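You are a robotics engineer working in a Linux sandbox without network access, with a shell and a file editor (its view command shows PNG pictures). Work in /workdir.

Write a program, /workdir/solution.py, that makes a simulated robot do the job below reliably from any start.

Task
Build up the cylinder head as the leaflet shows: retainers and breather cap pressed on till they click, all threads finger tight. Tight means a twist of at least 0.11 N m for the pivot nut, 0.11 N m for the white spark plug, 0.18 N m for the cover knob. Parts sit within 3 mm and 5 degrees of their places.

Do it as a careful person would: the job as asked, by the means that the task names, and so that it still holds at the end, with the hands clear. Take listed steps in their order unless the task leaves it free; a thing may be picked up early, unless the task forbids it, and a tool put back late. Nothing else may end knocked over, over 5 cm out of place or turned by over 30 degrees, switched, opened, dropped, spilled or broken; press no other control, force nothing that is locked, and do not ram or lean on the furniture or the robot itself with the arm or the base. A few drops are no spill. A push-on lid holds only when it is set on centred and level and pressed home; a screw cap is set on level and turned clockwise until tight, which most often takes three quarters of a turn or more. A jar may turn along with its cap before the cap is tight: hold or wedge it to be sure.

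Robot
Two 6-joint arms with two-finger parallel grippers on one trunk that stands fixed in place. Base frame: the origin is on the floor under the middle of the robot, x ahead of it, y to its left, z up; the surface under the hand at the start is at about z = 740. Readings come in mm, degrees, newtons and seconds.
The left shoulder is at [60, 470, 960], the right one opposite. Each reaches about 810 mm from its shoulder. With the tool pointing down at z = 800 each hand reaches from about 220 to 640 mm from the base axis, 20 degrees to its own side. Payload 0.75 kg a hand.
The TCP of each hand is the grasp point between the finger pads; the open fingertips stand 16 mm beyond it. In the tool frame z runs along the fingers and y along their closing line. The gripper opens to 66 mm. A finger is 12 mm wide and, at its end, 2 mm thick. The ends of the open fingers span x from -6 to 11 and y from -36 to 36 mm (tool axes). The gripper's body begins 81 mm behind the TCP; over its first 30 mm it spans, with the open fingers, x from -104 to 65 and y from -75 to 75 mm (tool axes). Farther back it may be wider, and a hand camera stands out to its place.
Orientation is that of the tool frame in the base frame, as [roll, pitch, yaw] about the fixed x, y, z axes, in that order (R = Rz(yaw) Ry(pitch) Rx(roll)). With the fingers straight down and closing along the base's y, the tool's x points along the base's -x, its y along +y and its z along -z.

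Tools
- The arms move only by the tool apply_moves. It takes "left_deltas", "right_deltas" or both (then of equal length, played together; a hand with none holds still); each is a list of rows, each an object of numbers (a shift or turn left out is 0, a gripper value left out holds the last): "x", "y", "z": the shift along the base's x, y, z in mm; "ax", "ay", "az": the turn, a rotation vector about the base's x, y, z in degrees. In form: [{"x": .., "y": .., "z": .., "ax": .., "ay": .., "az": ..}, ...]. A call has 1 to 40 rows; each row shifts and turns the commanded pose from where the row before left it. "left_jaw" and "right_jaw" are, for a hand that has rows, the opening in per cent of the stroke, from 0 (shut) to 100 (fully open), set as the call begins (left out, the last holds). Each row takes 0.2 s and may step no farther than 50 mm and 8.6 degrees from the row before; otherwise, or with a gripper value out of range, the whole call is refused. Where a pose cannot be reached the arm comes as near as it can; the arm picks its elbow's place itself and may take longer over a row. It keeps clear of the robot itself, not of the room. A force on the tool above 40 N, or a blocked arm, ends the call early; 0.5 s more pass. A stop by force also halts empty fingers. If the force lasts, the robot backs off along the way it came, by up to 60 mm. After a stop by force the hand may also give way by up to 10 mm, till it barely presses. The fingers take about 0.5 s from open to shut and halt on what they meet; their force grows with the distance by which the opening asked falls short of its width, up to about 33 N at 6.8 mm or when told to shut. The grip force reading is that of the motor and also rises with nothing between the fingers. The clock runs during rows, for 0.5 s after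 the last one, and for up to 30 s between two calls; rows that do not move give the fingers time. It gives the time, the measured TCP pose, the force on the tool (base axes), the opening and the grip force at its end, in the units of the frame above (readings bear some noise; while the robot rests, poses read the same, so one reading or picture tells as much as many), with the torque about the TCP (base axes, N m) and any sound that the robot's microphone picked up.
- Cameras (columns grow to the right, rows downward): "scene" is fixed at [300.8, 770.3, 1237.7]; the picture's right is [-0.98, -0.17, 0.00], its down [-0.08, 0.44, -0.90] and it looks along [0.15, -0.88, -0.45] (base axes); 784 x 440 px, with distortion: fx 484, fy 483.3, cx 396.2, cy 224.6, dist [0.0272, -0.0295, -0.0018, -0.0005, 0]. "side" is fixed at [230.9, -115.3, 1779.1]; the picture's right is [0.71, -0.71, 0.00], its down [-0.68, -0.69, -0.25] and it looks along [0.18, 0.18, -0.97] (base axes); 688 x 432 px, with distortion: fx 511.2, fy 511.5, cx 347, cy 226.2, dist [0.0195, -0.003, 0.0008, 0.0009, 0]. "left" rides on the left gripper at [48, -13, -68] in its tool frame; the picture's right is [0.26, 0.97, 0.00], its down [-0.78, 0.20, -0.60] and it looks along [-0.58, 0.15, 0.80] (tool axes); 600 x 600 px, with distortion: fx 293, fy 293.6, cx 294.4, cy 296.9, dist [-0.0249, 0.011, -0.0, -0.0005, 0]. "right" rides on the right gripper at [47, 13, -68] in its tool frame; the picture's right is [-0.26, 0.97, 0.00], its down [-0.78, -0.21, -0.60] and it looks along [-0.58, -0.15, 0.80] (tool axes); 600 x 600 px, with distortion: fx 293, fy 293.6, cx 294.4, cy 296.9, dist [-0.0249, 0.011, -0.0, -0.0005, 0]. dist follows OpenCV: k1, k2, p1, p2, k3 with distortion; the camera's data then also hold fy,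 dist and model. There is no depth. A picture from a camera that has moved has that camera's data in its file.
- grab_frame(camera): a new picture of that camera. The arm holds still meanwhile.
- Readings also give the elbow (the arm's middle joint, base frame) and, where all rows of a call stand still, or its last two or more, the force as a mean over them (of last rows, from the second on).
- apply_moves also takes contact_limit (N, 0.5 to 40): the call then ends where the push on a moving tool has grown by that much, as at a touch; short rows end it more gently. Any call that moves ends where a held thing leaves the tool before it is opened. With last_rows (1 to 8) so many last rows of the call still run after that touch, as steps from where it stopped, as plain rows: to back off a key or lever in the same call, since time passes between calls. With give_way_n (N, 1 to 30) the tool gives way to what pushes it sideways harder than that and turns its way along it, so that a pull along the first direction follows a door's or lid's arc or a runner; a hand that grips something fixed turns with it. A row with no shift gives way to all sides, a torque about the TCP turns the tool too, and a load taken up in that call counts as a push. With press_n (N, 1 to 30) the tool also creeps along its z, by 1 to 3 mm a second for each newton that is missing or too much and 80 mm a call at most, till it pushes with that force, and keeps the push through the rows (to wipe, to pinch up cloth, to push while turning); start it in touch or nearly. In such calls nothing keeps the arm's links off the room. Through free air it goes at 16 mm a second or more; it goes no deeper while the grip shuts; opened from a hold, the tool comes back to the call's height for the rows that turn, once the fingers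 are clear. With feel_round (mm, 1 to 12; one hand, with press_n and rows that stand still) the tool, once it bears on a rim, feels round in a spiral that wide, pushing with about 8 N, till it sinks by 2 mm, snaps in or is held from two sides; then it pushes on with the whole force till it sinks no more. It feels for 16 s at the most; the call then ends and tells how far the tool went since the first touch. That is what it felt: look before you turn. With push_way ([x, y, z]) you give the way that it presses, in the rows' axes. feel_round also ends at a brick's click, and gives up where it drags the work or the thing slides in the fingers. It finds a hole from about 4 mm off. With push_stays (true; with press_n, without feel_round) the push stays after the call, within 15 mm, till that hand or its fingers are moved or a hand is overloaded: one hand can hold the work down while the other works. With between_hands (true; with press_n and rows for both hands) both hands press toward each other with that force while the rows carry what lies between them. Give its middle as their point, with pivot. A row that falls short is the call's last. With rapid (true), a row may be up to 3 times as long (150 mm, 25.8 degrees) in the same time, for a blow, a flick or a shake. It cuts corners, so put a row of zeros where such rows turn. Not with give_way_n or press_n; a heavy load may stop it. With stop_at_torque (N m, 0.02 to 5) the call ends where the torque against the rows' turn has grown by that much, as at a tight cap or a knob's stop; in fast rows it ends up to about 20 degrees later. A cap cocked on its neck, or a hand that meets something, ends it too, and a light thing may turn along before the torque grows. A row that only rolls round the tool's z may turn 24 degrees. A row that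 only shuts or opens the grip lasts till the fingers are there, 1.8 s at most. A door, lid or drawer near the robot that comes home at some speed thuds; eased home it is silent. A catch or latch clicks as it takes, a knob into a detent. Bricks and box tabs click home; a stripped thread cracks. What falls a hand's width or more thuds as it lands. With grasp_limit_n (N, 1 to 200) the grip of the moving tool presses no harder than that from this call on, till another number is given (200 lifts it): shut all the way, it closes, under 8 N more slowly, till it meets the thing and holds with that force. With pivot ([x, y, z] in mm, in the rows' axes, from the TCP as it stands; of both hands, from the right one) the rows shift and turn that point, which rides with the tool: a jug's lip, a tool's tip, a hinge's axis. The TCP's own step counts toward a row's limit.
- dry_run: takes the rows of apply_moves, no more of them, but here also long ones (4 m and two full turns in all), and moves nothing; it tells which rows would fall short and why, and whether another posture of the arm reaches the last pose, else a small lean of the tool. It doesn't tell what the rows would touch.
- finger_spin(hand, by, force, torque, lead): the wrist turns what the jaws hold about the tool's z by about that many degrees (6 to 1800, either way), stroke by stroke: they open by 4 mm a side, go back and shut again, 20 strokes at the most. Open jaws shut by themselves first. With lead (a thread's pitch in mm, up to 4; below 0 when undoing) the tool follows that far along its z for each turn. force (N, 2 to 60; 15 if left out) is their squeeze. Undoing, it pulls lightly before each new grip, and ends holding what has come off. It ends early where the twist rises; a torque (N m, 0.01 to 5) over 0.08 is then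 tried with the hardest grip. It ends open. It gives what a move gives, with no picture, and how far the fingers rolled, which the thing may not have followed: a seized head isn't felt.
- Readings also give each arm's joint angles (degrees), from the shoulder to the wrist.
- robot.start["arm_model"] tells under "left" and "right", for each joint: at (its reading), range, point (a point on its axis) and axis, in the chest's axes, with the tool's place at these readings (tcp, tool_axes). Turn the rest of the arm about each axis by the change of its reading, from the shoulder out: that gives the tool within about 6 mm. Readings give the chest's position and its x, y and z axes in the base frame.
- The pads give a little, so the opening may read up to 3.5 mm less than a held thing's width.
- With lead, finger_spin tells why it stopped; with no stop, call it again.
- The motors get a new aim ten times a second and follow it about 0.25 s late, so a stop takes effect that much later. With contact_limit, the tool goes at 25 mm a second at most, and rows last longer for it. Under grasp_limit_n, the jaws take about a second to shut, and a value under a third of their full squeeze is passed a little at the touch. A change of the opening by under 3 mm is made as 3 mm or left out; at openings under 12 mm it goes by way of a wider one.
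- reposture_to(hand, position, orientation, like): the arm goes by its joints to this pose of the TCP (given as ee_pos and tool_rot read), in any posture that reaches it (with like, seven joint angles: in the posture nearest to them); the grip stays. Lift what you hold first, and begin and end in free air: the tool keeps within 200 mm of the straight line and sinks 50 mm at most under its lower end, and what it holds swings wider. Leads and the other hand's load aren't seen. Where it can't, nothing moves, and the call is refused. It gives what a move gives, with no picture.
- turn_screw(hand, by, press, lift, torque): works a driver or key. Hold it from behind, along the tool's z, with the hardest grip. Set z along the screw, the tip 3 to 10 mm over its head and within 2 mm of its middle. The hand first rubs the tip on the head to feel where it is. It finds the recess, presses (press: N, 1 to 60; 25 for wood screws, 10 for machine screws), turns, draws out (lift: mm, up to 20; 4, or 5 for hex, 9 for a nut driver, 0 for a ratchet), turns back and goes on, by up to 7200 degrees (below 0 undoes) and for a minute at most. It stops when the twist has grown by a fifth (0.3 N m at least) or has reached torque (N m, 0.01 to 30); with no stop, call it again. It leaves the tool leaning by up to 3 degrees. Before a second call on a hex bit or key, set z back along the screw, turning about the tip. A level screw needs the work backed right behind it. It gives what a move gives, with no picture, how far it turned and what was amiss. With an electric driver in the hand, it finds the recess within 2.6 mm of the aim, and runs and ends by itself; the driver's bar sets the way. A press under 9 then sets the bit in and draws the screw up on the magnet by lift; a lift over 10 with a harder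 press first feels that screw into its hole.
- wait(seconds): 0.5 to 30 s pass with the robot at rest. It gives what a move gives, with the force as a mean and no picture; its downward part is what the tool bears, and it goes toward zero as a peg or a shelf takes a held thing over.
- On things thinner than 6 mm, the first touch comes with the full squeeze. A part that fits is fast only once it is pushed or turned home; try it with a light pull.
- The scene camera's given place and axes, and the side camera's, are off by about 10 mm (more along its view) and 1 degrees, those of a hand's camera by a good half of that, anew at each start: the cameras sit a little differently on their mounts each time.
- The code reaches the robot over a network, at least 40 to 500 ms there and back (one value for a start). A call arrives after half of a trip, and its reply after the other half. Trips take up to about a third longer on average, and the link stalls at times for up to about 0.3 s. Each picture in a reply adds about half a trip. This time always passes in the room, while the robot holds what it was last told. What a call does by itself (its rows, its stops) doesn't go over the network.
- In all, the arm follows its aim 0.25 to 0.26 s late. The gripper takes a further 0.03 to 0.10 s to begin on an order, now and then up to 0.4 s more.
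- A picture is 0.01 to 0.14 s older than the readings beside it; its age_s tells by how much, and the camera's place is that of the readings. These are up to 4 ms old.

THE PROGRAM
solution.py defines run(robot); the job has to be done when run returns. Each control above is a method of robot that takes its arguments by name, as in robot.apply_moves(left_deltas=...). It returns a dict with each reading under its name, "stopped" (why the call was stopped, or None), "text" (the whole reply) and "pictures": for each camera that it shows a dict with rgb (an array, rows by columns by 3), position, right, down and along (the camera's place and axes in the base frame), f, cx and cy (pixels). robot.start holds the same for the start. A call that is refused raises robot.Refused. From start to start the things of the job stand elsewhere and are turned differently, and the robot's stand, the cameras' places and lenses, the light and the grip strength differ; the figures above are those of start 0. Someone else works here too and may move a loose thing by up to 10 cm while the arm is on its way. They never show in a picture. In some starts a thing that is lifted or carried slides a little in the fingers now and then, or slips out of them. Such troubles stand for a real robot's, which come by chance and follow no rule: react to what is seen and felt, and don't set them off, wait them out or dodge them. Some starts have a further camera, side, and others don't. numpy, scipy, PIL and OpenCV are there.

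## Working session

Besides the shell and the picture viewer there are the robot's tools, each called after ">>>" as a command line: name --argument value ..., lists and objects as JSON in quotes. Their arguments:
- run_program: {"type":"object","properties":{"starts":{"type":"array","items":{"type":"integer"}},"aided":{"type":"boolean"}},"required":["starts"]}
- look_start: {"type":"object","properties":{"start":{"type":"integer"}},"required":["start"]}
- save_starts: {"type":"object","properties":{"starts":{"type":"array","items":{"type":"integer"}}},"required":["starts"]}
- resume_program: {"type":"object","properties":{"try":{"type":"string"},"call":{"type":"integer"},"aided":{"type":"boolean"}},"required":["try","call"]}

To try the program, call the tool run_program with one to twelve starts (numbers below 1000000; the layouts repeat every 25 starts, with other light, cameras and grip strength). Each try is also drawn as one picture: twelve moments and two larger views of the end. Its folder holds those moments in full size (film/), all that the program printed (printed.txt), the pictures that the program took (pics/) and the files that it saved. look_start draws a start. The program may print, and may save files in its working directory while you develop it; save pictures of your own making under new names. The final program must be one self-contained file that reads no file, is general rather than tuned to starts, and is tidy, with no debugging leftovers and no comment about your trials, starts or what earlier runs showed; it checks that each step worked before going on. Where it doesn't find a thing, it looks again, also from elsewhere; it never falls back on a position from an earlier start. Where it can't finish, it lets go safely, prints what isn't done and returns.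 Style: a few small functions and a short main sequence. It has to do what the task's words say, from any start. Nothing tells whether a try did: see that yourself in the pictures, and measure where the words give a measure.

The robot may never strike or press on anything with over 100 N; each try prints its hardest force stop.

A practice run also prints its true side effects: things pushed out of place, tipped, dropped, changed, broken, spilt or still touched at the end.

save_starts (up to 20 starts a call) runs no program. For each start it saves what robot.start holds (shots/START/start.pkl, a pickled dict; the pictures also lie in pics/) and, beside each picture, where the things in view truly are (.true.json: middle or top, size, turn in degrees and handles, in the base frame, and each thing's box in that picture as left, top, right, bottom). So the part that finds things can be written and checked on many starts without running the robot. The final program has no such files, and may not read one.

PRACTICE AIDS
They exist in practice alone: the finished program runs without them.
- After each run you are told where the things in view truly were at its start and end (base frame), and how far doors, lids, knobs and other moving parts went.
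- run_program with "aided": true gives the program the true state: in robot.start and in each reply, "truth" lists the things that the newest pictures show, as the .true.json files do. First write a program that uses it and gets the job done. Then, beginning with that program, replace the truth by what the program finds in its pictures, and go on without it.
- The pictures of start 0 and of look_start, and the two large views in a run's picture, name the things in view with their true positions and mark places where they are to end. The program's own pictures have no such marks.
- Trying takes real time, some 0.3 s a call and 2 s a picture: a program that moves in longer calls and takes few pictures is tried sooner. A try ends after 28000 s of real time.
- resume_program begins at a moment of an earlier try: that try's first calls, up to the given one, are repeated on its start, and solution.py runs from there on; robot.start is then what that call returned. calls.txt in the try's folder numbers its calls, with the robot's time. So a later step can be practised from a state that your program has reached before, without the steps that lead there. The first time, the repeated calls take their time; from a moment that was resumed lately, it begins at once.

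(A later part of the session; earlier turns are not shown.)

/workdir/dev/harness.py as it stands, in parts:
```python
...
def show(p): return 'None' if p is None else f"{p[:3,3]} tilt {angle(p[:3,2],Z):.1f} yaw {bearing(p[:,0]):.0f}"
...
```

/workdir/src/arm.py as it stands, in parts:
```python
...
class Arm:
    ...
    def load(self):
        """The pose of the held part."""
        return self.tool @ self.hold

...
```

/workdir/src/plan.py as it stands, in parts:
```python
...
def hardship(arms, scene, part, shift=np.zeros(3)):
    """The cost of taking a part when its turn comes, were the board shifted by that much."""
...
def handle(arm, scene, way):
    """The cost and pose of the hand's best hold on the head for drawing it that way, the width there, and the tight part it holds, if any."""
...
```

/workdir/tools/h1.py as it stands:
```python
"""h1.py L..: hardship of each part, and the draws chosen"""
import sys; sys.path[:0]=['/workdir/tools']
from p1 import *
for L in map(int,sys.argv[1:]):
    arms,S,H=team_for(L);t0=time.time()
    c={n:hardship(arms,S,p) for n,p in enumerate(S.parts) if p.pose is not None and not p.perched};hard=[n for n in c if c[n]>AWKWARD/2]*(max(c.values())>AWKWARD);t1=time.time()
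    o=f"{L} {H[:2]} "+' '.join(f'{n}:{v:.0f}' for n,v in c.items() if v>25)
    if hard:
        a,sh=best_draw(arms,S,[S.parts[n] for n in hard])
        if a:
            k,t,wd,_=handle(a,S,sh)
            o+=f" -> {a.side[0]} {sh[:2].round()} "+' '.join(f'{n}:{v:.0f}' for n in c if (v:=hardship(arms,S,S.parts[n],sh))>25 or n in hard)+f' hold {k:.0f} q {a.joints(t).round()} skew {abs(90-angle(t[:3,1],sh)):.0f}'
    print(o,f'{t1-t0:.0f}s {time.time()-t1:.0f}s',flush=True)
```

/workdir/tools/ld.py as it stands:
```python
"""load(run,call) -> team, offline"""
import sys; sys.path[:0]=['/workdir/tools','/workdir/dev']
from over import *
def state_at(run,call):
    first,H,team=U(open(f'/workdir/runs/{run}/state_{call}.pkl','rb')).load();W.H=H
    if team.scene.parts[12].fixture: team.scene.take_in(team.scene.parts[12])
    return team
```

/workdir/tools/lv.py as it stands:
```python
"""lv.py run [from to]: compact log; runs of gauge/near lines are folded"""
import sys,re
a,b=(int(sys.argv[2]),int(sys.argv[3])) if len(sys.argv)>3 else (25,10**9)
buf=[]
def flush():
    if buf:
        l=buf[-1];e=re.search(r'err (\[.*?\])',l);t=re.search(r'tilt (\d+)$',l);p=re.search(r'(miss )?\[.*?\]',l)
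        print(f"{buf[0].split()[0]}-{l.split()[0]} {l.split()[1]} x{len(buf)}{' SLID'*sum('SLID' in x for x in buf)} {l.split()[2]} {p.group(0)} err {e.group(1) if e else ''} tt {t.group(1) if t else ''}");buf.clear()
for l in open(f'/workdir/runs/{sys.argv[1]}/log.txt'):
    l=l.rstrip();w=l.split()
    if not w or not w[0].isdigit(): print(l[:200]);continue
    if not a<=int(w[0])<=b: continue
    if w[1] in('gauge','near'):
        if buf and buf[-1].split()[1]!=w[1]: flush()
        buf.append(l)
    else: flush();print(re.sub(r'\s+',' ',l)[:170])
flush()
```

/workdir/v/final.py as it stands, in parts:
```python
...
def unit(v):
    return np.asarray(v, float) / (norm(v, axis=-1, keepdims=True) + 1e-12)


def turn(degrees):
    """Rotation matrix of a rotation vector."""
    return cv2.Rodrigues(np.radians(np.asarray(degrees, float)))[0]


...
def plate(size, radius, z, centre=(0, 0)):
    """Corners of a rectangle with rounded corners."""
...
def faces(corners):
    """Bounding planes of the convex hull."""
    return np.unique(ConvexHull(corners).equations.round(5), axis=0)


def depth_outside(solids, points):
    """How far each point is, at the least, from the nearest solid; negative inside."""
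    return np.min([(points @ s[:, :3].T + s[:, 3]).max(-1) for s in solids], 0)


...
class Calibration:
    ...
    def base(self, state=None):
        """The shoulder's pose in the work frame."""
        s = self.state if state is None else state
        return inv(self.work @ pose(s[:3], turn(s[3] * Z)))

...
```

```bash
cd /workdir && python3 tools/lv.py 028_start129 25 400 | cut -c1-150 | grep -v '^ *[0-9]*    ' | head -70
```

```text
26 confirm [-145.6 67.9 0. ] tilt 0.0 yaw -69 0.64 |true [-146. 67. 11.] err [ 0.4 0.9 -0.5] yaw -26 tilt 0
28-30 near x2 0.95 miss [ 0.1 -0.2  0. ] err [ 0.6  0.8 -0.5] tt 0
33-33 gauge x1 0.94/1 [-145.7   69.9   39. ] err [-0.   0.7 -0.5] tt 0
33 == spring#0 placed=False t=94 real=293 cpu=56
34 watch left None
35-39 gauge x3 0.96/1 [ -2.9  20.9 125.7] err [ 1.3 -0.  -0.8] tt 4
39 lower 27.5 0 29.5
41-41 gauge x1 0.87/1 [ -5.   20.3 105. ] err [ 1.1  0.3 -0.5] tt 3
41 lower 11.5 0.0 8.91
43-43 gauge x1 SLID 0.89/1 [ -3.2  19.7 101.1] err [-0.2  0.3  2.5] tt 3
43 lower 0 0.0 4.19
45-45 gauge x1 0.76/1 [ -3.1  20.7 101. ] err [-0.5  0.7  2.5] tt 6
45 lower 0 0.0 4.75
49 inspect 1.00 True [-2.9 20.7 98.9] tilt 0.7 yaw -15 |true [ -4. 20. 107.] err [1. 0.8 2.4] yaw -53 tilt 0
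49 == spring#1 placed=False t=117 real=380 cpu=60
49 plan spring right cost 8 lean 18 w 19 gap 31.0 final True tilt 18
51 confirm [-90.1 219. 21. ] tilt 180.0 yaw 119 0.66 |true [-90. 218. 11.] err [-0.1 1. -0.5] yaw -69 tilt 0
53-57 near x3 0.97 miss [-0.   1.3  0.5] err [-0.1  0.9 -0.5] tt 0
60-60 gauge x1 0.79/1 [-90.2 218.9  38.7] err [-0.2  0.6 -0.8] tt 0
60 == spring#1 placed=False t=138 real=426 cpu=63
61 watch left None
62-66 gauge x3 0.78/1 [ -4.1 -18.8 125.4] err [-0.1  0.3 -0.1] tt 2
66 lower 27.5 0 29.3
68-68 gauge x1 0.78/1 [ -4.6 -20.6 108.9] err [-0.7 -0.5 -0.6] tt 2
68 lower 11.3 0.0 12.84
70-70 gauge x1 0.98/1 [ -3.6 -19.8  98.7] err [-0.6  0.3 -0.8] tt 2
70 lower 0 0.0 2.61
72-72 gauge x1 1.00/1 [ -3.7 -19.8  98.4] err [-0.7  0.3 -0.1] tt 2
72 lower 0 0.0 2.33
76 inspect 0.95 True [ -4.1 -20.3 96.1] tilt 0.1 yaw 0 |true [ -4. -20. 107.] err [-0.1 -0.2 -0.4] yaw -128 tilt 0
76 == retainer#2 placed=False t=160 real=486 cpu=67
76 plan retainer right cost 5 lean 9 w 20 gap 32.4 final True tilt 9
78 confirm [-125.2 2.7 6.7] tilt 180.0 yaw -30 0.56 |true [-125. 3. 4.] err [-0.2 -0.3 -0.6] yaw -173 tilt 0
80-82 near x2 0.87 miss [-0.2  0.1 -1.1] err [-0.5 -0.  -0.6] tt 0
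85-85 gauge x1 0.90/1 [-125.3    3.7   40.9] err [-0.2 -1.3 -0.7] tt 0
85 == retainer#2 placed=False t=175 real=519 cpu=70
86 watch left [-187.8 94.2 103. ]
89-95 gauge x3 0.85/2 [ -5.2  20.6 123.4] err [-1.3  0.6  0.8] tt 2
95 lower 4.2 0 3.51
98-98 gauge x1 0.80/2 [ -4.3  20.7 120.5] err [-0.4  0.8  0.9] tt 0
98 lower 0 0.0 0.51
103 inspect 0.85 True [ -4. 20.6 120.1] tilt 1.8 yaw -15 |true [ -4. 20. 123.] err [-0.1 0.6 0.5] yaw 178 tilt 0
103 == retainer#2 placed=True t=201 real=600 cpu=75
110 press [ -1. 18.5 132.1] roll 52.3 F [4.4, 1.3, 14.2] T [-0.09, 0.06, -0.08] gap 12.2 12
111 press [ -0.8 18.5 131.2] roll 52.3 F [4.5, 1.6, 17.4] T [-0.02, -0.01, -0.06] gap 12.2 snap 17
113 == retainer#3 placed=False t=221 real=632 cpu=75
113 room [200] None [0. 0. 0.]
113 !! SETBACK retainer no hand can take the spring retainer F [9.5, 7.0, 0.3] T [0.0, 0.14, -0.1] gap 12.2
115 == retainer#3 placed=False t=234 real=653 cpu=86
122 search
122 retainer [110.2 162.6 -0.1] tilt 0.0 yaw -75 0.26
122 == retainer#3 placed=False t=259 real=688 cpu=92
122 room [200] None [0. 0. 0.]
122 !! SETBACK retainer no hand can take the spring retainer F [-15.7, 12.4, 0.2] T [-0.03, -0.08, -0.06] gap 66.1
124 == retainer#3 placed=False t=275 real=712 cpu=102
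131 search
131 retainer [110.2 162.6 -0.1] tilt 0.0 yaw 68 0.14
131 == retainer#3 placed=False t=294 real=744 cpu=107
131 room [200] None [0. 0. 0.]
131 !! SETBACK retainer no hand can take the spring retainer F [-13.9, -8.3, 1.8] T [-0.01, -0.08, -0.13] gap 66.1
133 == retainer#3 placed=False t=310 real=769 cpu=117
140 search
140 retainer None 0.14
159 survey
159 retainer [ 253.4 -144.2 -10. ] tilt 0.0 yaw -126 0.15
159 arm [ 44.9 221. -0. ] tilt 0.0 yaw -107 0.70
159 arm [-28.2 117.4 -0.1] tilt 0.0 yaw 178 0.66
159 nut [-53.8 250.9 0. ] tilt 0.0 yaw 125 0.35
159 nut [ 2.2 -132.5 5.8] tilt 42.6 yaw -172 0.28
159 plug [ 117.4 -205.4 10.7] tilt 81.0 yaw -169 0.22
```

```bash
cd /workdir && cat > tools/bd.py <<'E'
"""bd.py run call n: options of best_draw"""
import sys; sys.path[:0]=['/workdir/tools']
from ld import *
t=state_at(sys.argv[1],int(sys.argv[2]));S=t.scene;parts=[S.parts[int(n)] for n in sys.argv[3:]]
print('home',S.home[:3,3],[a.cal.base()[:3,3] for a in t.arms],'deck',S.deck[:,0].max())
for p in parts: print(p.kind.name,show(p.pose))
for arm,swing in itertools.product(t.arms,(0,12,-10)):
    way=turn(swing*Z)@unit((arm.cal.base()[:3,3]-18*X)*(1,1,0));h=handle(arm,S,way)[0];o=f'{arm.side[0]} {swing} {way[:2]} h {h:.0f}:'
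    for d in (28,40,60,85,110,145,-25,-45,-70,-110):
        shift=d*way;board,stray=plate(BOARD_SIZE,0,0,BOARD_MIDDLE)+shift,shift-S.home[:3,3]
        ok=stray[0]<5 and stray[1]>min(-32,stray[0]/2) and norm(stray)<160;dk=depth_outside([faces(S.deck)],board).min()
        o+=f' {d}:'+('x' if not ok else 'D%.0f'%dk if dk<-20 else str([round(hardship(t.arms,S,p,shift)) for p in parts]))
    print(o,flush=True)
E
python3 tools/bd.py 028_start129 113 3; python3 tools/lv.py 028_start140 25 400 | cut -c1-150 | grep -v '^ *[0-9]*    ' | grep -E 'room|drawn|SETB|==' | head -30
```

```text
home [0. 0. 0.] [array([-439.9,  618.1,  209.5]), array([-443.2, -319.1,  209.4])] deck -272.49637640552635
spring retainer [109.8 162.4  -0. ] tilt 0.0 yaw 22
l 0 [-0.6  0.8] h inf: 28:[200] 40:[200] 60:[200] 85:[200] 110:[200] 145:[16] -25:x -45:x -70:x -110:x
l 12 [-0.7  0.7] h inf: 28:[200] 40:[200] 60:[200] 85:[200] 110:[200] 145:[16] -25:x -45:x -70:x -110:x
l -10 [-0.4  0.9] h inf: 28:[200] 40:[200] 60:[200] 85:[200] 110:[200] 145:[18] -25:x -45:x -70:x -110:x
r 0 [-0.8 -0.6] h 3: 28:[200] 40:[200] 60:x 85:x 110:x 145:x -25:x -45:x -70:x -110:x
r 12 [-0.7 -0.7] h 3: 28:[200] 40:[200] 60:x 85:x 110:x 145:x -25:x -45:x -70:x -110:x
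r -10 [-0.9 -0.4] h 3: 28:[200] 40:[200] 60:[200] 85:[200] 110:[200] 145:D-28 -25:x -45:x -70:x -110:x
47 drawn [-41.1 37.2 -0.3] 2.71
66 == spring#0 placed=False t=147 real=477 cpu=82
66 room [4] left [ 29.6 -63.4 -0. ]
80 drawn [ 0.3 0.8 -0.1] 0.04
80 !! SETBACK spring the board does not come along F [-10.1, 17.0, -2.2] T [-0.07, -0.09, 0.05] gap 22.3
81 == spring#0 placed=False t=198 real=568 cpu=91
81 room [4] left [-34.6 49. 0. ]
102 drawn [-33.5 48.4 -0. ] 0.48
121 == spring#0 placed=False t=272 real=744 cpu=138
121 room [4] left [ 45.5 -100.1 -0. ]
139 drawn [ 0.7 -0.2 -0. ] 0.12
139 !! SETBACK spring the board does not come along F [-1.1, 1.8, -4.7] T [-0.11, -0.02, 0.0] gap 22.3
141 == spring#0 placed=False t=325 real=819 cpu=146
141 room [4] left [ 45.8 -100. -0. ]
152 drawn [ 0.4 0.3 -0. ] 0.06
152 !! SETBACK spring the board does not come along F [-0.3, 0.6, -4.1] T [-0.06, -0.12, 0.05] gap 22.3
154 == spring#0 placed=False t=344 real=862 cpu=154
154 room [4] left [ 45.4 -100.2 -0. ]
169 drawn [ 0.5 -0.2 0. ] 0.09
169 !! SETBACK spring the board does not come along F [0.1, 0.7, -4.3] T [-0.08, -0.09, -0.06] gap 22.3
171 == spring#0 placed=False t=366 real=903 cpu=163
171 room [7] left [ 45.4 -100.2 -0. ]
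183 drawn [ 0.1 -0.1 0. ] 0.04
183 !! SETBACK spring the board does not come along F [-9.3, 9.2, -3.1] T [-0.03, -0.12, -0.06] gap 22.3
185 == spring#0 placed=False t=384 real=947 cpu=170
185 room [5] left [ 62. -90.9 -0. ]
200 drawn [ 1. 0.2 -0. ] 0.13
200 !! SETBACK spring the board does not come along F [-10.3, 13.1, -4.1] T [-0.01, -0.1, -0.07] gap 21.4
202 == spring#0 placed=False t=412 real=1007 cpu=180
202 room [5] left [ 39.3 -57.9 -0. ]
```

```bash
cd /workdir && grep -E 'drawn|room' runs/028_start140/log.txt | cut -c1-100 | tail -22; ls runs/028_start140 | head -30; ls runs | tail -15; sed -n 20,47p runs/028_start140/log.txt | cut -c1-170
```

```text
185   room [5] left [ 62.  -90.9  -0. ]
200   drawn [ 1.   0.2 -0. ] 0.13
202   room [5] left [ 39.3 -57.9  -0. ]
219   drawn [-0.2  0.6  0. ] 0.29
221   room [5] left [  44.6 -100.5   -0. ]
236   drawn [ 0.5 -0.3  0. ] 0.08
238   room [5] left [ 39.3 -57.9  -0. ]
255   drawn [ 31.6 -42.    0. ] -1.35
274   room [10] left [ 41.1 -56.7  -0. ]
287   drawn [0.5 0.2 0. ] 0.1
289   room [5] left [ 41.  -56.7  -0. ]
306   drawn [ 0.2  0.5 -0.1] -0.03
308   room [4] left [ 40.9 -56.8  -0. ]
322   drawn [1.3 0.3 0. ] 0.12
324   room [5] left [ 30.8 -62.9  -0. ]
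339   drawn [ 1.   0.4 -0. ] 0.2
340   room [6] left [ 31.  -62.8  -0. ]
355   drawn [ 1.   0.6 -0. ] 0.15
356   room [7] left [ 31.  -62.8  -0. ]
371   drawn [ 0.4 -0.   0. ] 0.21
373   room [4] left [ 30.9 -62.8  -0. ]
388   drawn [ 0.6  0.4 -0. ] 0.12
calls.txt
film
film.png
log.pkl
log.txt
pics
printed.txt
solution.py
state_121.pkl
state_141.pkl
state_154.pkl
state_171.pkl
state_185.pkl
state_202.pkl
state_221.pkl
state_238.pkl
state_274.pkl
state_289.pkl
state_308.pkl
state_324.pkl
state_340.pkl
state_356.pkl
state_373.pkl
state_390.pkl
state_66.pkl
state_81.pkl
027_start112
027_start113
027_start114
027_start117
027_start118
028_start125
028_start129
028_start133
028_start140
028_start141
028_start144
028_start145
028_start147
028_start148
028_start149
66 survey
66     spring [-136.8   94.5    0. ] tilt 0.0 yaw -21 0.46
66     spring [-147.7   19.8   21. ] tilt 180.0 yaw -39 0.45
66     retainer [-101.   212.4    0. ] tilt 0.0 yaw 149 0.44
66     retainer [-31.7 109.2  -0.1] tilt 0.0 yaw -1 0.43
66     arm [-42.8 192.6   0.1] tilt 0.0 yaw 90 0.62
66     arm [ 181.5 -440.    -7. ] tilt 20.8 yaw 174 0.42
66     nut [ 76.6 316.9   0. ] tilt 0.0 yaw -167 0.48
66     nut [-118.7  270.6    0. ] tilt 0.0 yaw -67 0.31
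66     plug [  1.7 -83.8  11.3] tilt 89.7 yaw -5 0.32
66     gasket [ -74.2 -166.2    8. ] tilt 0.0 yaw 0 0.55
66     cover [  74.7 -326.4   -1.3] tilt 0.7 yaw 26 0.40
66     knob [164.5 -12.8  -7.6] tilt 70.4 yaw -32 0.29
66     cap [195.9  34.9  -0.8] tilt 90.8 yaw -129 0.37
66 == spring#0 placed=False t=147 real=477 cpu=82
66   room [4] left [ 29.6 -63.4  -0. ]
80   drawn [ 0.3  0.8 -0.1] 0.04
80 !! SETBACK spring the board does not come along F [-10.1, 17.0, -2.2] T [-0.07, -0.09, 0.05] gap 22.3   
81 == spring#0 placed=False t=198 real=568 cpu=91
81   room [4] left [-34.6  49.    0. ]
96   draw [ 12.   28.7 140.2] roll -82.8 F [21.1, -28.3, 0.4] T [0.44, 0.23, 0.09] gap 7.6   [-6.   8.6  0.4]
97   draw [ -3.4  48.9 139.9] roll -84.9 F [18.3, -26.7, 0.1] T [0.27, 0.2, 0.1] gap 7.4   [-21.4  28.8   0.2]
98   draw [-17.   67.4 140.3] roll -87.1 F [13.1, -18.6, -0.3] T [-0.05, -0.32, -0.04] gap 7.4   [-35.1  47.3   0.5]
102   drawn [-33.5  48.4  -0. ] 0.48
121 survey
121     spring [-135.8   93.7    0. ] tilt 0.0 yaw 149 0.48
121     spring [-146.6   18.6    0.1] tilt 0.0 yaw 140 0.43
121     retainer [-100.7  212.2    0. ] tilt 0.0 yaw 143 0.45
```

```bash
cd /workdir && cat src/world.py | sed -n 1,60p; python3 tools/h1.py 0 1 2 3 4 5 6 7 8 9 10 11 13 15 16 17 18 19 20 21 22 23 24 2>&1 | cut -c1-200
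```

```text
from sight import *

# ---------------------------------------------------------------- the work
# Work frame: the origin is on the board under the middle of the head, x points to the leaflet.

BOARD_SIZE, BOARD_MIDDLE, BOARD_THICK = (309, 721), (-30.1, 0), 10
TABLE_HEIGHT = 740
SIDES = (20, -20)

# size, middle, corner radius, bottom and top
BLOCKS = [(BOARD_SIZE, BOARD_MIDDLE, 0, -BOARD_THICK, 0), ((32.6, 82.6), (80.3, 175.5), 4, 0, 29.5),
          ((39.7, 90.9), (82.5, -176.3), 4, 0, 21), ((34.4, 34.4), (18.2, -165.6), 4, 0, 11.3),
          ((8, 120), (-52.5, -165), 0, 0, 8), ((8, 120), (-97.5, -165), 0, 0, 8),
          ((159.5, 163.5), (0, 0), 5, 0, 11), ((141.6, 100.4), (0, 0), 18.5, 11, 90), ((98, 94), (18, 0), 18.5, 90, 98)]
RIDGES = [*band(plate((79, 74), 0, 98, (18, 0)), plate((74, 69), 0, 98, (18, 0)), 104), post(11.6, 90, 98, (-54.2, 0))]
TUB = prism(plate((320, 250), 0, -BOARD_THICK, (250, -560)), 85)
TABLE = prism(plate((2000, 3000), 0, -500, (780, 0)), -BOARD_THICK)

BLUE, YELLOW, CORK, RED, BLACK, WHITE, STEEL = range(7)


def fixtures(more_solids=(), more_rims=()):
    """The board with its print, the holders and the bare head."""
    solids = [prism(plate(size, radius, bottom, middle), top) for size, middle, radius, bottom, top in BLOCKS]
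    solids += [post(7.4, 98, 118, (18, 0))]
    for y in SIDES:
        solids += [post(5.5, 98, 128, (18, y)), post(3.8, 128, 147, (18, y)), post(2.6, 104, 127, (-4, y))]
    rims = [ring(11.6, 98, (-54.2, 0)), ring(7.9, 98, (-54.2, 0)), plate((77.2, 71.5), 7.4, 104, (18, 0)),
            ring(7.2, 21, (82.5, -150.6)), ring(3.1, 21, (82.5, -205.8)), ring(4.7, 11.3, (18.2, -165.6))]
    prints = [ring(13.9, 0, (x, y)) for x in (-125, -65) for y in (150, 200)]
    prints += [ring(11.8, 0, (x, 270.1)) for x in (-124.7, -65)]
    prints += [plate((66.8, 25.3), 5, 0, (3.5, y)) for y in (150, 200)]
    prints += [plate((167.2, 172.2), 5, 0), plate((107.2, 104.2), 5, 0, (-15.2, -285.7))]
    return Shape([*solids, *more_solids], [*rims, *more_rims], prints, step=4)


@cache
def floor_map():
    heights = np.full((1600, 1600), -BOARD_THICK, np.float32)
    for size, middle, radius, _, top in BLOCKS:
        cv2.fillConvexPoly(heights, np.int32(np.rint(2 * plate(size, radius, 0, middle)[:, 1::-1] + 800)), top)
    return heights


def floor_height(xy):
    """The height of what a thing would rest on there."""
    cells = np.rint(2 * xy[..., :2] + 800).astype(int).clip(0, 1599)
    return floor_map()[cells[..., 0], cells[..., 1]].astype(float)


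class Relief:
    """A height map of convex bodies on the table, also widened by several margins."""

    CELL, SIZE, MARGINS = 1.5, np.array([640, 1000]), np.float32([-1.5, 0, 1.5, 3, 4.5, 7.5, 12, 24])

    def __init__(self, bodies):
        top, sky = np.full(self.SIZE, -BOARD_THICK, np.float32), 1e6 * Z
        for corners in bodies:
            window = tuple(slice(low, high + 1) for low, high in zip(self.cells(corners.min(0)), self.cells(corners.max(0))))
            xy = (np.mgrid[window].reshape(2, -1).T - self.SIZE / 2) * self.CELL
0 [505.   0.] 3:200 -> l [-28.  28.] 3:27 hold 19 q [-57.  58.  38.  45.  72. -81.] skew 60 4s 10s
1 [ 455. -150.] 7:200 -> r [-32. -24.] 7:24 hold 4 q [36. 35. 70.  0. 76. 88.] skew 90 2s 5s
2 [ 455. -200.] 14:200 -> r [-33. -22.] 14:8 hold 4 q [31. 29. 79.  0. 72. 88.] skew 90 2s 3s
3 [405. 100.] 10:42 14:200 -> l [-20.  20.] 10:12 14:10 hold 4 q [-44.  33.  72.  -0.  75. -88.] skew 90 3s 6s
4 [ 505. -150.] 3:200 -> r [-132.  -60.] 3:20 hold 4 q [ 33.  45.  51.   0.  84. -81.] skew 90 2s 6s
Traceback (most recent call last):
  File "/workdir/tools/h1.py", line 6, in <module>
    c={n:hardship(arms,S,p) for n,p in enumerate(S.parts) if p.pose is not None and not p.perched};hard=[n for n in c if c[n]>AWKWARD/2]*(max(c.values())>AWKWARD);t1=time.time()
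                                                                                                        ~~~~~~~~~~~~~~~~~~~~~~~~~~~~~~~~^^~~~~~~~~~~~~~~~~~~~~~~~~
TypeError: can't multiply sequence by non-int of type 'numpy.bool'
```

```bash
cd /workdir && head -20 runs/028_start140/log.txt | cut -c1-150; cat runs/028_start140/printed.txt | tail -5; tail -5 runs/028_start140/calls.txt | cut -c1-200; python3 - <<'E'
import pickle
L=pickle.load(open('/workdir/runs/028_start140/log.pkl','rb'))
L=L if isinstance(L,list) else L['log'] if isinstance(L,dict) else L[1]
seen=[]
for e in L:
    if e['name']=='grab_frame':
        t=e['reply'].get('truth');t=t['things'] if isinstance(t,dict) else t or []
        for x in t:
            if 'head' in x['name'] or 'board' in x['name']:
                k=(x['name'],tuple(x['centre']),x['yaw'])
                if not seen or k not in seen: seen.append(k)
print(seen[:3],seen[-3:])
print(sorted({x['name'] for e in L if e['name']=='grab_frame' for x in (lambda t:t['things'] if isinstance(t,dict) else t or [])(e['reply'].get('truth'))}))
E
```

```text
24 survey
24     spring [-147.6   21.2    0.1] tilt 0.0 yaw -155 0.59
24     spring [-136.5   95.3    0. ] tilt 0.0 yaw -36 0.56
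24     retainer [-32.4 109.6  -0. ] tilt 0.0 yaw 21 0.51
24     retainer [-101.6  212.7   -0. ] tilt 0.0 yaw -113 0.47
24     arm [-43.6 192.3   0. ] tilt 0.0 yaw 90 0.59
24     arm [129.1 200.   -1.6] tilt 20.6 yaw -161 0.31
24     nut [ 75.  317.1  -0. ] tilt 0.0 yaw -161 0.50
24     nut [-119.7  270.4    0. ] tilt 0.0 yaw 67 0.31
24     plug [  2.2 -82.9   9.1] tilt 86.7 yaw -6 0.33
24     gasket [ -74.9 -165.4    8.1] tilt 0.0 yaw 180 0.52
24     cover [  74.2 -325.5   -0.6] tilt 0.5 yaw 25 0.62
24     knob [164.7  -2.3  -7.8] tilt 69.0 yaw -13 0.39
24     cap [154.4  80.9  -1.9] tilt 89.7 yaw 55 0.30
24   room [4, 4, 5, 3, 4, 8, 3, 3, 6, 3, 2, 200, 200] left [-46.5  37.9   0. ]
41   draw [ 10.3  30.1 137.4] roll -95.2 F [25.8, -24.4, -5.1] T [0.11, -0.01, 0.02] gap 7.4   [-7.4  8.9  0. ]
42   draw [ -8.8  47.2 137.7] roll -90.2 F [21.9, -21.1, -6.1] T [0.04, -0.03, 0.05] gap 7.4   [-26.6  26.    0.4]
43   draw [-23.   60.1 137.9] roll -86.9 F [23.6, -21.2, -6.1] T [0.01, -0.08, 0.04] gap 7.4   [-40.7  39.    0.6]
47   drawn [-41.1  37.2  -0.3] 2.71
66 survey
not done ['spring', 'spring', 'retainer', 'retainer', 'rod', 'rod', 'arm', 'arm', 'nut', 'nut', 'plug', 'gasket', 'cover', 'knob', 'cap']
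387 707.4 s apply_moves
388 707.5 s grab_frame
389 709.1 s apply_moves
390 709.9 s reposture_to
391 716.4 s apply_moves
[('cylinder head', (455.0, -50.0, 824.0), -90.0), ('cylinder head', (415.0, -13.0, 824.0), -86.0), ('cylinder head', (379.0, 32.0, 824.0), -85.0)] [('cylinder head', (413.0, -8.0, 824.0), -87.0), ('cylinder head', (414.0, -9.0, 824.0), -87.0), ('cylinder head', (414.0, -8.0, 824.0), -87.0)]
['blue t-shirt', 'breather cap', 'cork gasket', 'cover knob', 'cylinder head', 'engine leaflet', 'pivot nut', 'push rod', 'rocker arm', 'rocker cover', 'spring retainer', 'valve spring', 'white spark plug']
```

View /workdir/runs/028_start140/film.png

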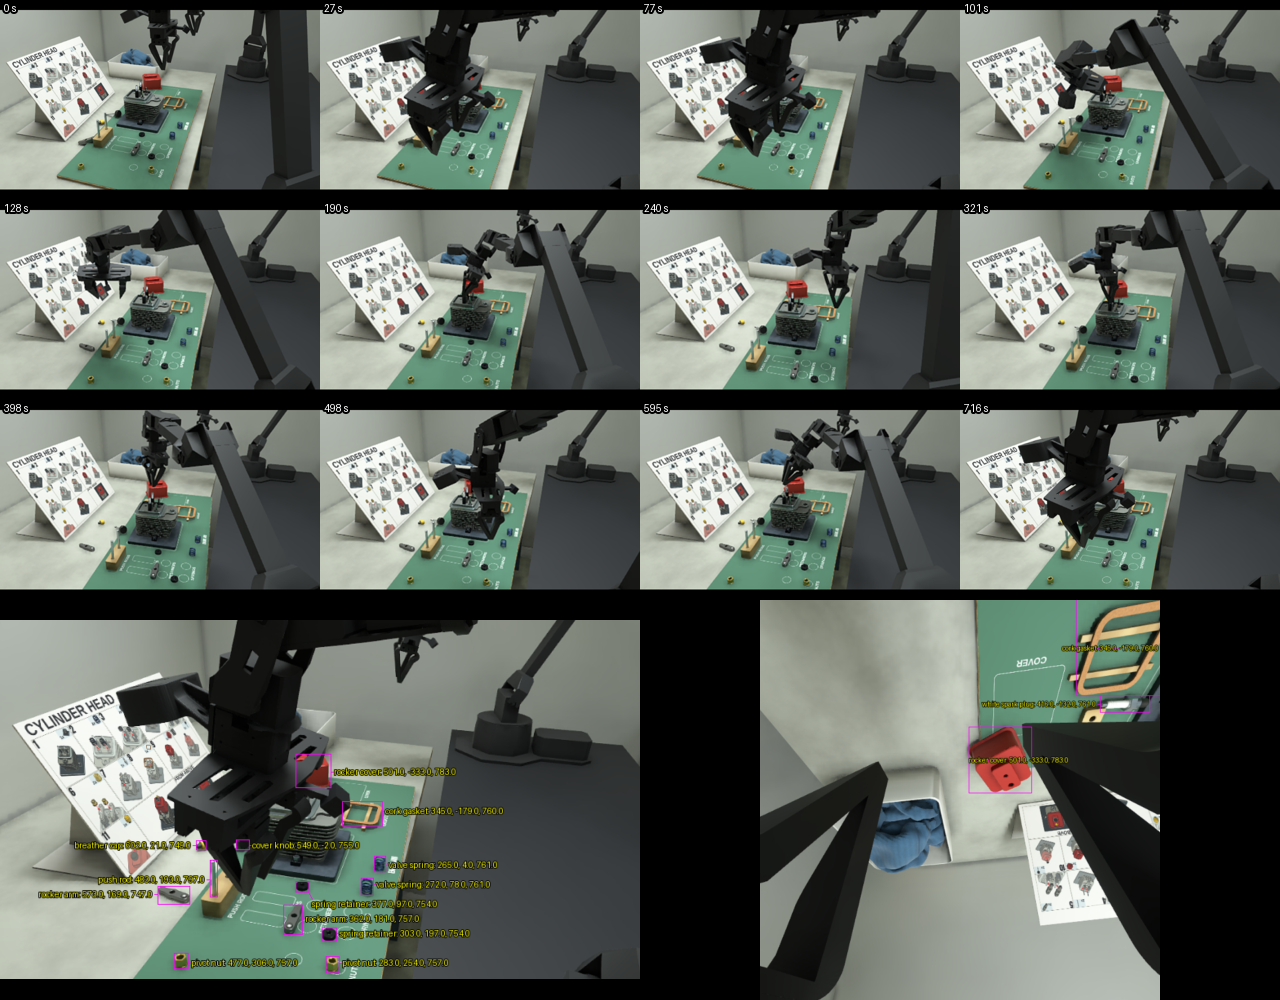

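```bash
cd /workdir && python3 tools/bd.py 028_start140 66 13 14; sed -i 's/\*(max(c.values())>AWKWARD)/*int(max(c.values())>AWKWARD)/' tools/h1.py; (python3 tools/h1.py 5 6 7 8 9 10 11 13 15 > v/h1a.txt 2>&1 &  python3 tools/h1.py 16 17 18 19 20 21 22 23 24 > v/h1b.txt 2>&1; wait); cat v/h1a.txt v/h1b.txt | cut -c1-160
```

```text
home [ 39.3 -39.1   0.3] [array([-333.4,  501.1,  211.5]), array([-382.4, -441.3,  210.6])] deck -205.1991723919405
cover knob [164.5 -12.8  -7.6] tilt 70.4 yaw -32
breather cap [195.9  34.9  -0.8] tilt 90.8 yaw -129
l 0 [-0.6  0.8] h 11: 28:[27, 93] 40:[24, 93] 60:[24, 39] 85:D-26 110:x 145:x -25:[41, 200] -45:[23, 200] -70:[11, 44] -110:x
l 12 [-0.7  0.7] h 7: 28:[21, 90] 40:[21, 72] 60:D-21 85:D-39 110:x 145:x -25:[36, 200] -45:[14, 200] -70:x -110:x
l -10 [-0.4  0.9] h 8: 28:[49, 200] 40:[31, 200] 60:[22, 43] 85:[16, 43] 110:x 145:x -25:[32, 200] -45:[18, 200] -70:[8, 43] -110:x
r 0 [-0.7 -0.7] h 7: 28:[17, 89] 40:[13, 74] 60:[7, 68] 85:D-35 110:D-40 145:D-40 -25:[200, 200] -45:[15, 200] -70:x -110:x
r 12 [-0.5 -0.9] h 5: 28:[19, 89] 40:[17, 88] 60:[7, 71] 85:D-21 110:x 145:x -25:[73, 200] -45:[28, 200] -70:[13, 200] -110:x
r -10 [-0.8 -0.6] h 5: 28:[19, 89] 40:[8, 71] 60:D-25 85:D-40 110:D-40 145:x -25:[51, 200] -45:[25, 200] -70:x -110:x
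5 [ 455. -150.] 14:41 6s 0s
6 [ 455. -150.] 3:200 -> r [-32. -24.] 3:12 hold 4 q [36. 35. 70.  0. 76. 88.] skew 90 4s 7s
7 [ 455. -100.]  3s 0s
8 [455. -50.] 3:200 -> l [-17.  22.] 3:18 hold 20 q [-63.  59.  36.  44.  73. -80.] skew 60 4s 13s
9 [455. -50.]  4s 0s
10 [455. -50.] 13:47 4s 0s
11 [ 405. -200.]  4s 0s
13 [455.  50.] 13:28 4s 0s
15 [455. -50.] 13:200 14:39 -> r [-15. -24.] 13:53 14:34 hold 5 q [ 50.  49.  46. -18.  83.  84.] skew 90 4s 11s
16 [455. -50.] 2:27 6s 0s
17 [405. 100.] 10:34 14:30 6s 0s
18 [455.   0.] 14:32 4s 0s
19 [ 455. -250.] 7:200 -> r [-25. -13.] 7:26 hold 4 q [25. 25. 87.  0. 69. 87.] skew 90 3s 9s
20 [ 455. -200.]  3s 0s
21 [ 405. -100.]  4s 0s
22 [ 455. -150.] 7:200 -> r [-35. -19.] 7:22 hold 4 q [ 36.  35.  69.  -0.  76. -81.] skew 90 4s 8s
23 [455.  50.]  4s 0s
24 [ 455. -150.] 1:41 4s 0s
```

```bash
cd /workdir && grep -vE ' (gauge|near|twist|lower) ' runs/028_start141/log.txt | awk '$1>=588 && $1<=1040' | sed 's/  */ /g' | cut -c1-135 | awk '!/ rocker /{print;n=0;next} {n++; printf "%s:%s/%s(t%s) ", $1,$4,$5,$(NF-2)}' | head -60
```

```text
588 inspect 0.89 True [ 19. -21.3 128.1] tilt 6.1 yaw 0 |true [ 20.3 -19.7 135. ] err [ 0.6 -0.8 -0.3] yaw 1 tilt 0
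588 == nut#8 placed=False t=959 real=2079 cpu=209
588 plan nut left cost 11 lean 18 w 13.5 gap 28.034368716398536 final True tilt 18
591 confirm [-109.1 357.5 0.4] tilt 3.3 yaw -173 0.60 |true [-102.6 357.8 7. ] err [-6.7 -0.7 -0.3] yaw 158 tilt 0
598 == nut#8 placed=False t=982 real=2106 cpu=212
598 !! SETBACK nut the pivot nut can't be put there as it is held F [0.3, -0.1, -5.9] T [-0.07, -0.09, -0.02] gap 13.3 
600 == nut#8 placed=False t=985 real=2110 cpu=212
602 !! SETBACK nut the pivot nut can't be put there as it is held F [-1.3, 0.4, -1.4] T [-0.04, -0.14, 0.02] gap 13.3 
603 == nut#8 placed=False t=988 real=2116 cpu=212
613 aside [ 21.1 264.7 0. ] tilt 0.0 yaw 0 0.60 |true [ 26.2 262.2 7. ] err [-5. 2.4 -0.7] yaw -88 tilt 3
613 == nut#8 placed=False t=1004 real=2149 cpu=214
613 plan nut left cost 13 lean 18 w 13.5 gap 28.034368716398536 final True tilt 18
615 confirm [ 21.6 264.6 0. ] tilt 0.0 yaw -57 0.61 |true [ 26.2 262.2 7. ] err [-4.5 2.4 -0.7] yaw -88 tilt 0
624 == nut#8 placed=False t=1022 real=2183 cpu=217
625 watch right [ 54.6 -254.3 121.1]
646 bites [ 17.7 19.8 154.4] roll 25.2 F [-16.4, 18.1, -18.2] T [0.11, -0.32, 0.04] gap 13.4 [ 0.2 -0.4 0.3]
651 inspect 0.83 True [ 18.2 20.3 146. ] tilt 1.6 yaw -70 |true [ 18.7 20.4 153. ] err [-0.7 0.1 -0.7] yaw -28 tilt 0
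651 == nut#8 placed=True t=1062 real=2276 cpu=224
651 stroke right 120 lean 24 [ 40.9 52.7 36.3 24.1 83.3 -69.1] [ 55.2 50.2 41. -20.4 79.5 68.3]
674:0.5/0.83(t2) 677:0.4/0.79(t2) 680:0.6/0.84(t2) 683:0.8/0.84(t1) 686:0.7/0.86(t1) 689:0.5/0.91(t1) 692:0.3/0.87(t1) 695:0.1/0.88(t1) 698:-0.2/0.87(t1) 701:-0.5/0.85(t1) 704:-0.8/0.84(t1) 707:-0.3/0.88(t2) 710:5.9/0.90(t8) 713:6.1/0.93(t8) 729 straight yaw -0.2 0.85 |true [ 20.7 19.3 135. ] err [-1.3 0.7 -0.3] yaw 1 tilt 0
729 == nut#8 placed=True t=1269 real=2721 cpu=230
729 stroke right 120 lean 24 [ 40.9 53. 36.5 24.2 83. -69.2] [ 55.1 50.9 40.5 -20.4 79.7 68.6]
748:6.9/0.94(t8) 762 straight yaw -1.6 0.93 |true [ 20.7 19.3 135. ] err [-0.4 1. 0.2] yaw -1 tilt 0
762 == nut#8 placed=True t=1320 real=2849 cpu=234
762 stroke right 120 lean 24 [ 41.1 52.8 36.9 24.1 82.8 -69.2] [ 55.3 50.7 41.1 -20.5 79.4 68.8]
781:7.1/0.91(t8) 802 straight yaw 0.7 0.84 |true [ 20.7 19.3 135. ] err [-1.3 0.5 -0.3] yaw 2 tilt 0
802 == nut#8 placed=True t=1380 real=2990 cpu=238
802 stroke right 120 lean 24 [ 40.9 53. 36.6 24.2 82.8 -69.2] [ 55.1 51. 40.5 -20.4 79.6 68.7]
823:4.8/0.91(t7) 841 straight yaw 0.4 0.82 |true [ 20.7 19.3 135. ] err [-0.5 0.7 0.5] yaw 1 tilt 0
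841 == nut#8 placed=True t=1444 real=3123 cpu=243
841 stroke right 120 lean 24 [ 40.9 53. 36.9 24.2 82.7 -69.4] [ 55.2 50.9 40.8 -20.5 79.5 68.7]
864:9.9/0.90(t10) 868 snug [ 17.5 19.9 147.6] roll -21.5 F [8.2, 8.8, 2.3] T [-0.17, 0.21, 0.1] gap 14.4 |true [ 18.7 19.4 145. ] err [-0.7 0.6 0.4] yaw 
871 tight [ 18. 20. 138.3] tilt 0.1 yaw -68 0.93 True |true [ 18.7 19.4 145. ] err [-0.7 0.6 -0.4] yaw -36 tilt 0
871 == nut#9 placed=False t=1505 real=3280 cpu=246
871 plan nut left cost 14 lean 27 w 13.5 gap 28.25620930582703 final True tilt 27
874 confirm [-11.8 312.9 -0. ] tilt 0.0 yaw 12 0.61 |true [ -7.2 310.4 7. ] err [-4.7 2.4 -0.7] yaw -136 tilt 0
881 == nut#9 placed=False t=1526 real=3311 cpu=250
882 watch right [ 31.1 -166.2 81.4]
903 bites [ 19.2 -19.7 153.7] roll 24.7 F [-3.8, 6.4, -12.6] T [0.26, -0.41, -0.03] gap 13.4 [ 0.3 -0.2 0.1]
908 inspect 0.86 True [ 18.3 -19.4 146.1] tilt 1.6 yaw -68 |true [ 18.3 -20.7 153. ] err [-0.1 1.3 -0.6] yaw -94 tilt 0
908 == nut#9 placed=True t=1568 real=3409 cpu=256
908 stroke right 120 lean 12 [ 41.7 49.4 40.2 12.9 87.4 -69.7] [48.7 46.1 46.2 -8.5 81.9 58.4]
921:-0.8/0.80(t1) 924:-0.9/0.86(t1) 927:-1.0/0.84(t1) 930:-1.0/0.87(t1) 933:-1.1/0.88(t1) 936:-1.1/0.84(t1) 939:-1.1/0.85(t1) 942:-1.1/0.87(t1) 945:-1.1/0.86(t1) 948:-1.0/0.86(t1) 951:-1.0/0.85(t1) 954:2.3/0.89(t4) 957:6.3/0.91(t8) 960:6.5/0.87(t8) 981 straight yaw 1.2 0.70 |true [ 20.3 -20.7 135. ] err [-0.2 0.5 0.3] yaw 2 tilt 0
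981 == nut#9 placed=True t=1724 real=3709 cpu=263
981 stroke right 120 lean 12 [ 42.3 46.1 47.1 11.5 81. -54.7] [49.3 49.7 40.3 -9.9 87.2 73.7]
995:1.1/0.81(t2) 998:7.3/0.82(t8) 1013 straight yaw -1.0 0.79 |true [ 20.3 -20.7 135. ] err [-0.4 0.5 0.2] yaw 0 tilt 0
1013 == nut#9 placed=True t=1773 real=3799 cpu=267
1013 stroke right 120 lean 12 [ 42.3 46.2 47.1 11.5 80.9 -54.8] [49.3 49.8 40.3 -9.9 87.2 73.7]
1027:-1.4/0.77(t0) 1031:-1.6/0.74(t-1) 1035 snug [ 18.6 -19.3 150.9] roll -7.3 F [11.2, 10.6, 2.1] T [-0.01, 0.09, 0.24] gap 15.0 |true [ 17.3 -19.6 145. ] err [ 0.7 -0.4 0.5
1038 tight [ 17.7 -19.6 139.8] tilt 0.2 yaw -43 0.96 True |true [ 17.3 -19.6 145. ] err [0.4 0. 1.1] yaw -72 tilt 0
1038 == plug#10 placed=False t=1820 real=3895 cpu=269
1038 plan plug right cost 42 lean 90 w 13.2 gap 28.598529476306044 final False tilt 15
1040 confirm [ 36. -229.7 11.6] tilt 89.0 yaw 164 0.35 |true [ 44.3 -193.7 11. ] err [3. 0.9 1.3] yaw -106 tilt 90
```

```bash
cd /workdir && for d in runs/028_start* runs/027_start*; do grep -E '== nut|  rocker |straight| stroke | tight ' $d/log.txt | sed 's/  */ /g' | awk -v d=${d##*/} '/== nut/{if($3!=cur){cur=$3; printf "\n%s %s:", d,$3}; next} / stroke /{if($3$4$6!=st){st=$3$4$6; printf " [%s %s l%s]", substr($3,1,1),$4,$6}; next} / rocker /{n=$(NF-2); if(n!=last||1) printf " %s", n; last=n; next} /straight/{printf " S%s",$(NF-2)} / tight /{printf " T"}'; done | cut -c1-200
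```

```text
028_start125 nut#8: [l 120 l18] 2 4 5 6 6 8 8 8 8 8 8 8 9 9 S2 3 7 S3 [l 120 l24] 8 S3 3 T
028_start125 nut#9: [r 60 l24] 3 3 3 3 3 3 3 3 3 3 3 3 3 3 3 3 3 3 3 7 9 9 9 9 9 9 9 9 S-2 [r 60 l30] 9 9 9 S3 [l 60 l30] 9 S4 [l 60 l24] 5 5 5 5 T [l 240 l0] T [l 120 l36] T
028_start133 nut#8: [r 120 l24] 3 3 3 3 3 3 3 3 3 3 3 10 10 10 S3 3 5 S3 10 S3 3 T
028_start133 nut#9: [r 120 l6] 3 3 3 3 3 3 3 3 3 3 3 3 3 3 3 10 10 S2 1 T [r 240 l0] T [r 120 l18] T
028_start141 nut#8: [r 120 l24] 2 2 2 1 1 1 1 1 1 1 1 2 8 8 S1 8 S-1 8 S2 7 S1 10 T
028_start141 nut#9: [r 120 l12] 1 1 1 1 1 1 1 1 1 1 1 4 8 8 S2 2 8 S0 0 -1 T [r 240 l0] T [r 120 l24] T
028_start144 nut#8: [r 240 l0] -1 -1 -1 -1 -1 -1 -1 -1 -1 T
028_start144 nut#9: 1 1 1 1 1 1 1 1 0 0 T T T
028_start145 nut#8: [r 240 l0] 0 0 0 0 0 0 0 0 0 0 T
028_start145 nut#9: 1 1 1 1 1 1 1 1 1 T T
028_start147 nut#8: [r 240 l0] -1 -1 -1 -1 -1 -1 -1 -1 -1 T
028_start147 nut#9: 2 1 1 1 1 1 1 S-1 -1 -1 -1 T T T
028_start148 nut#8: [l 120 l6] 1 1 1 1 1 1 1 1 1 1 1 2 2 5 S0 0 2 3 2 T
028_start148 nut#9: [l 120 l24] 1 2 4 4 5 6 6 6 6 6 6 6 6 6 S2 6 S-1 6 6 S0 0 T [l 240 l0] T [l 120 l18] T
028_start149 nut#8: [r 180 l0] -1 -1 -1 -1 -1 -1 -1 -1 -1 -1 -1 -1 -1 T
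028_start149 nut#9: [r 240 l0] -1 -1 -1 -1 -1 -1 -1 -1 -1 -1 T T
027_start101 nut#8: [r 240 l0] 0 0 0 0 0 0 0 0 -1 -1 -1 -1 -2 -2 -2 -2 T
027_start101 nut#9: -1 -1 -1 -1 -1 -1 -1 -1 -1 -2 T T T
027_start103 nut#8: [l 240 l0] 1 1 1 1 1 1 1 1 1 1 T
027_start103 nut#9: 1 1 1 1 1 1 1 1 1 1 T T
027_start106 nut#8: [r 240 l0] -2 -2 -2 -2 -2 -2 -2 -2 -2 T
027_start106 nut#9: -2 -2 -2 -2 -2 -2 -2 -2 -2 T T T
027_start107 nut#8: [r 180 l6] 2 2 2 2 2 3 4 6 6 6 S1 [r 120 l6] 1 1 1 1 T
027_start107 nut#9: [r 240 l0] 0 0 0 0 0 0 0 0 0 0 -1 -1 -1 -2 -2 -2 T T
027_start110 nut#8: [r 120 l24] 0 0 0 0 0 0 -1 -1 -1 -1 0 0 6 6 S1 1 6 S1 6 S0 0 T
027_start110 nut#9: [r 120 l6] 0 0 0 0 0 0 0 0 0 0 2 2 6 6 S-1 6 S1 6 S1 6 S0 3 S0 0 T [r 240 l0] T
027_start112 nut#8: [r 240 l0] -1 -1 -1 -1 -1 -1 -1 -1 -1 T
027_start112 nut#9: 0 0 0 0 0 0 0 0 -1 -1 T T T
027_start113 nut#8: [l 180 l6] 1 1 1 1 1 1 1 1 2 4 6 S0 0 0 T
027_start113 nut#9: [l 120 l24] 1 3 4 5 5 5 5 6 6 6 6 6 6 6 S-2 -1 6 S0 [l 120 l18] 6 6 6 3 T [l 240 l0] T
027_start114 nut#8: [r 240 l0] -4 -4 -4 -4 -4 -4 -4 -4 -4 T
027_start114 nut#9: -3 -3 -3 -3 -3 -3 -3 -3 -3 T T
027_start117 nut#8: [l 240 l0] 1 1 1 1 1 1 1 1 1 1 0 0 T
027_start117 nut#9: 2 2 2 2 2 2 2 2 1 T T
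```

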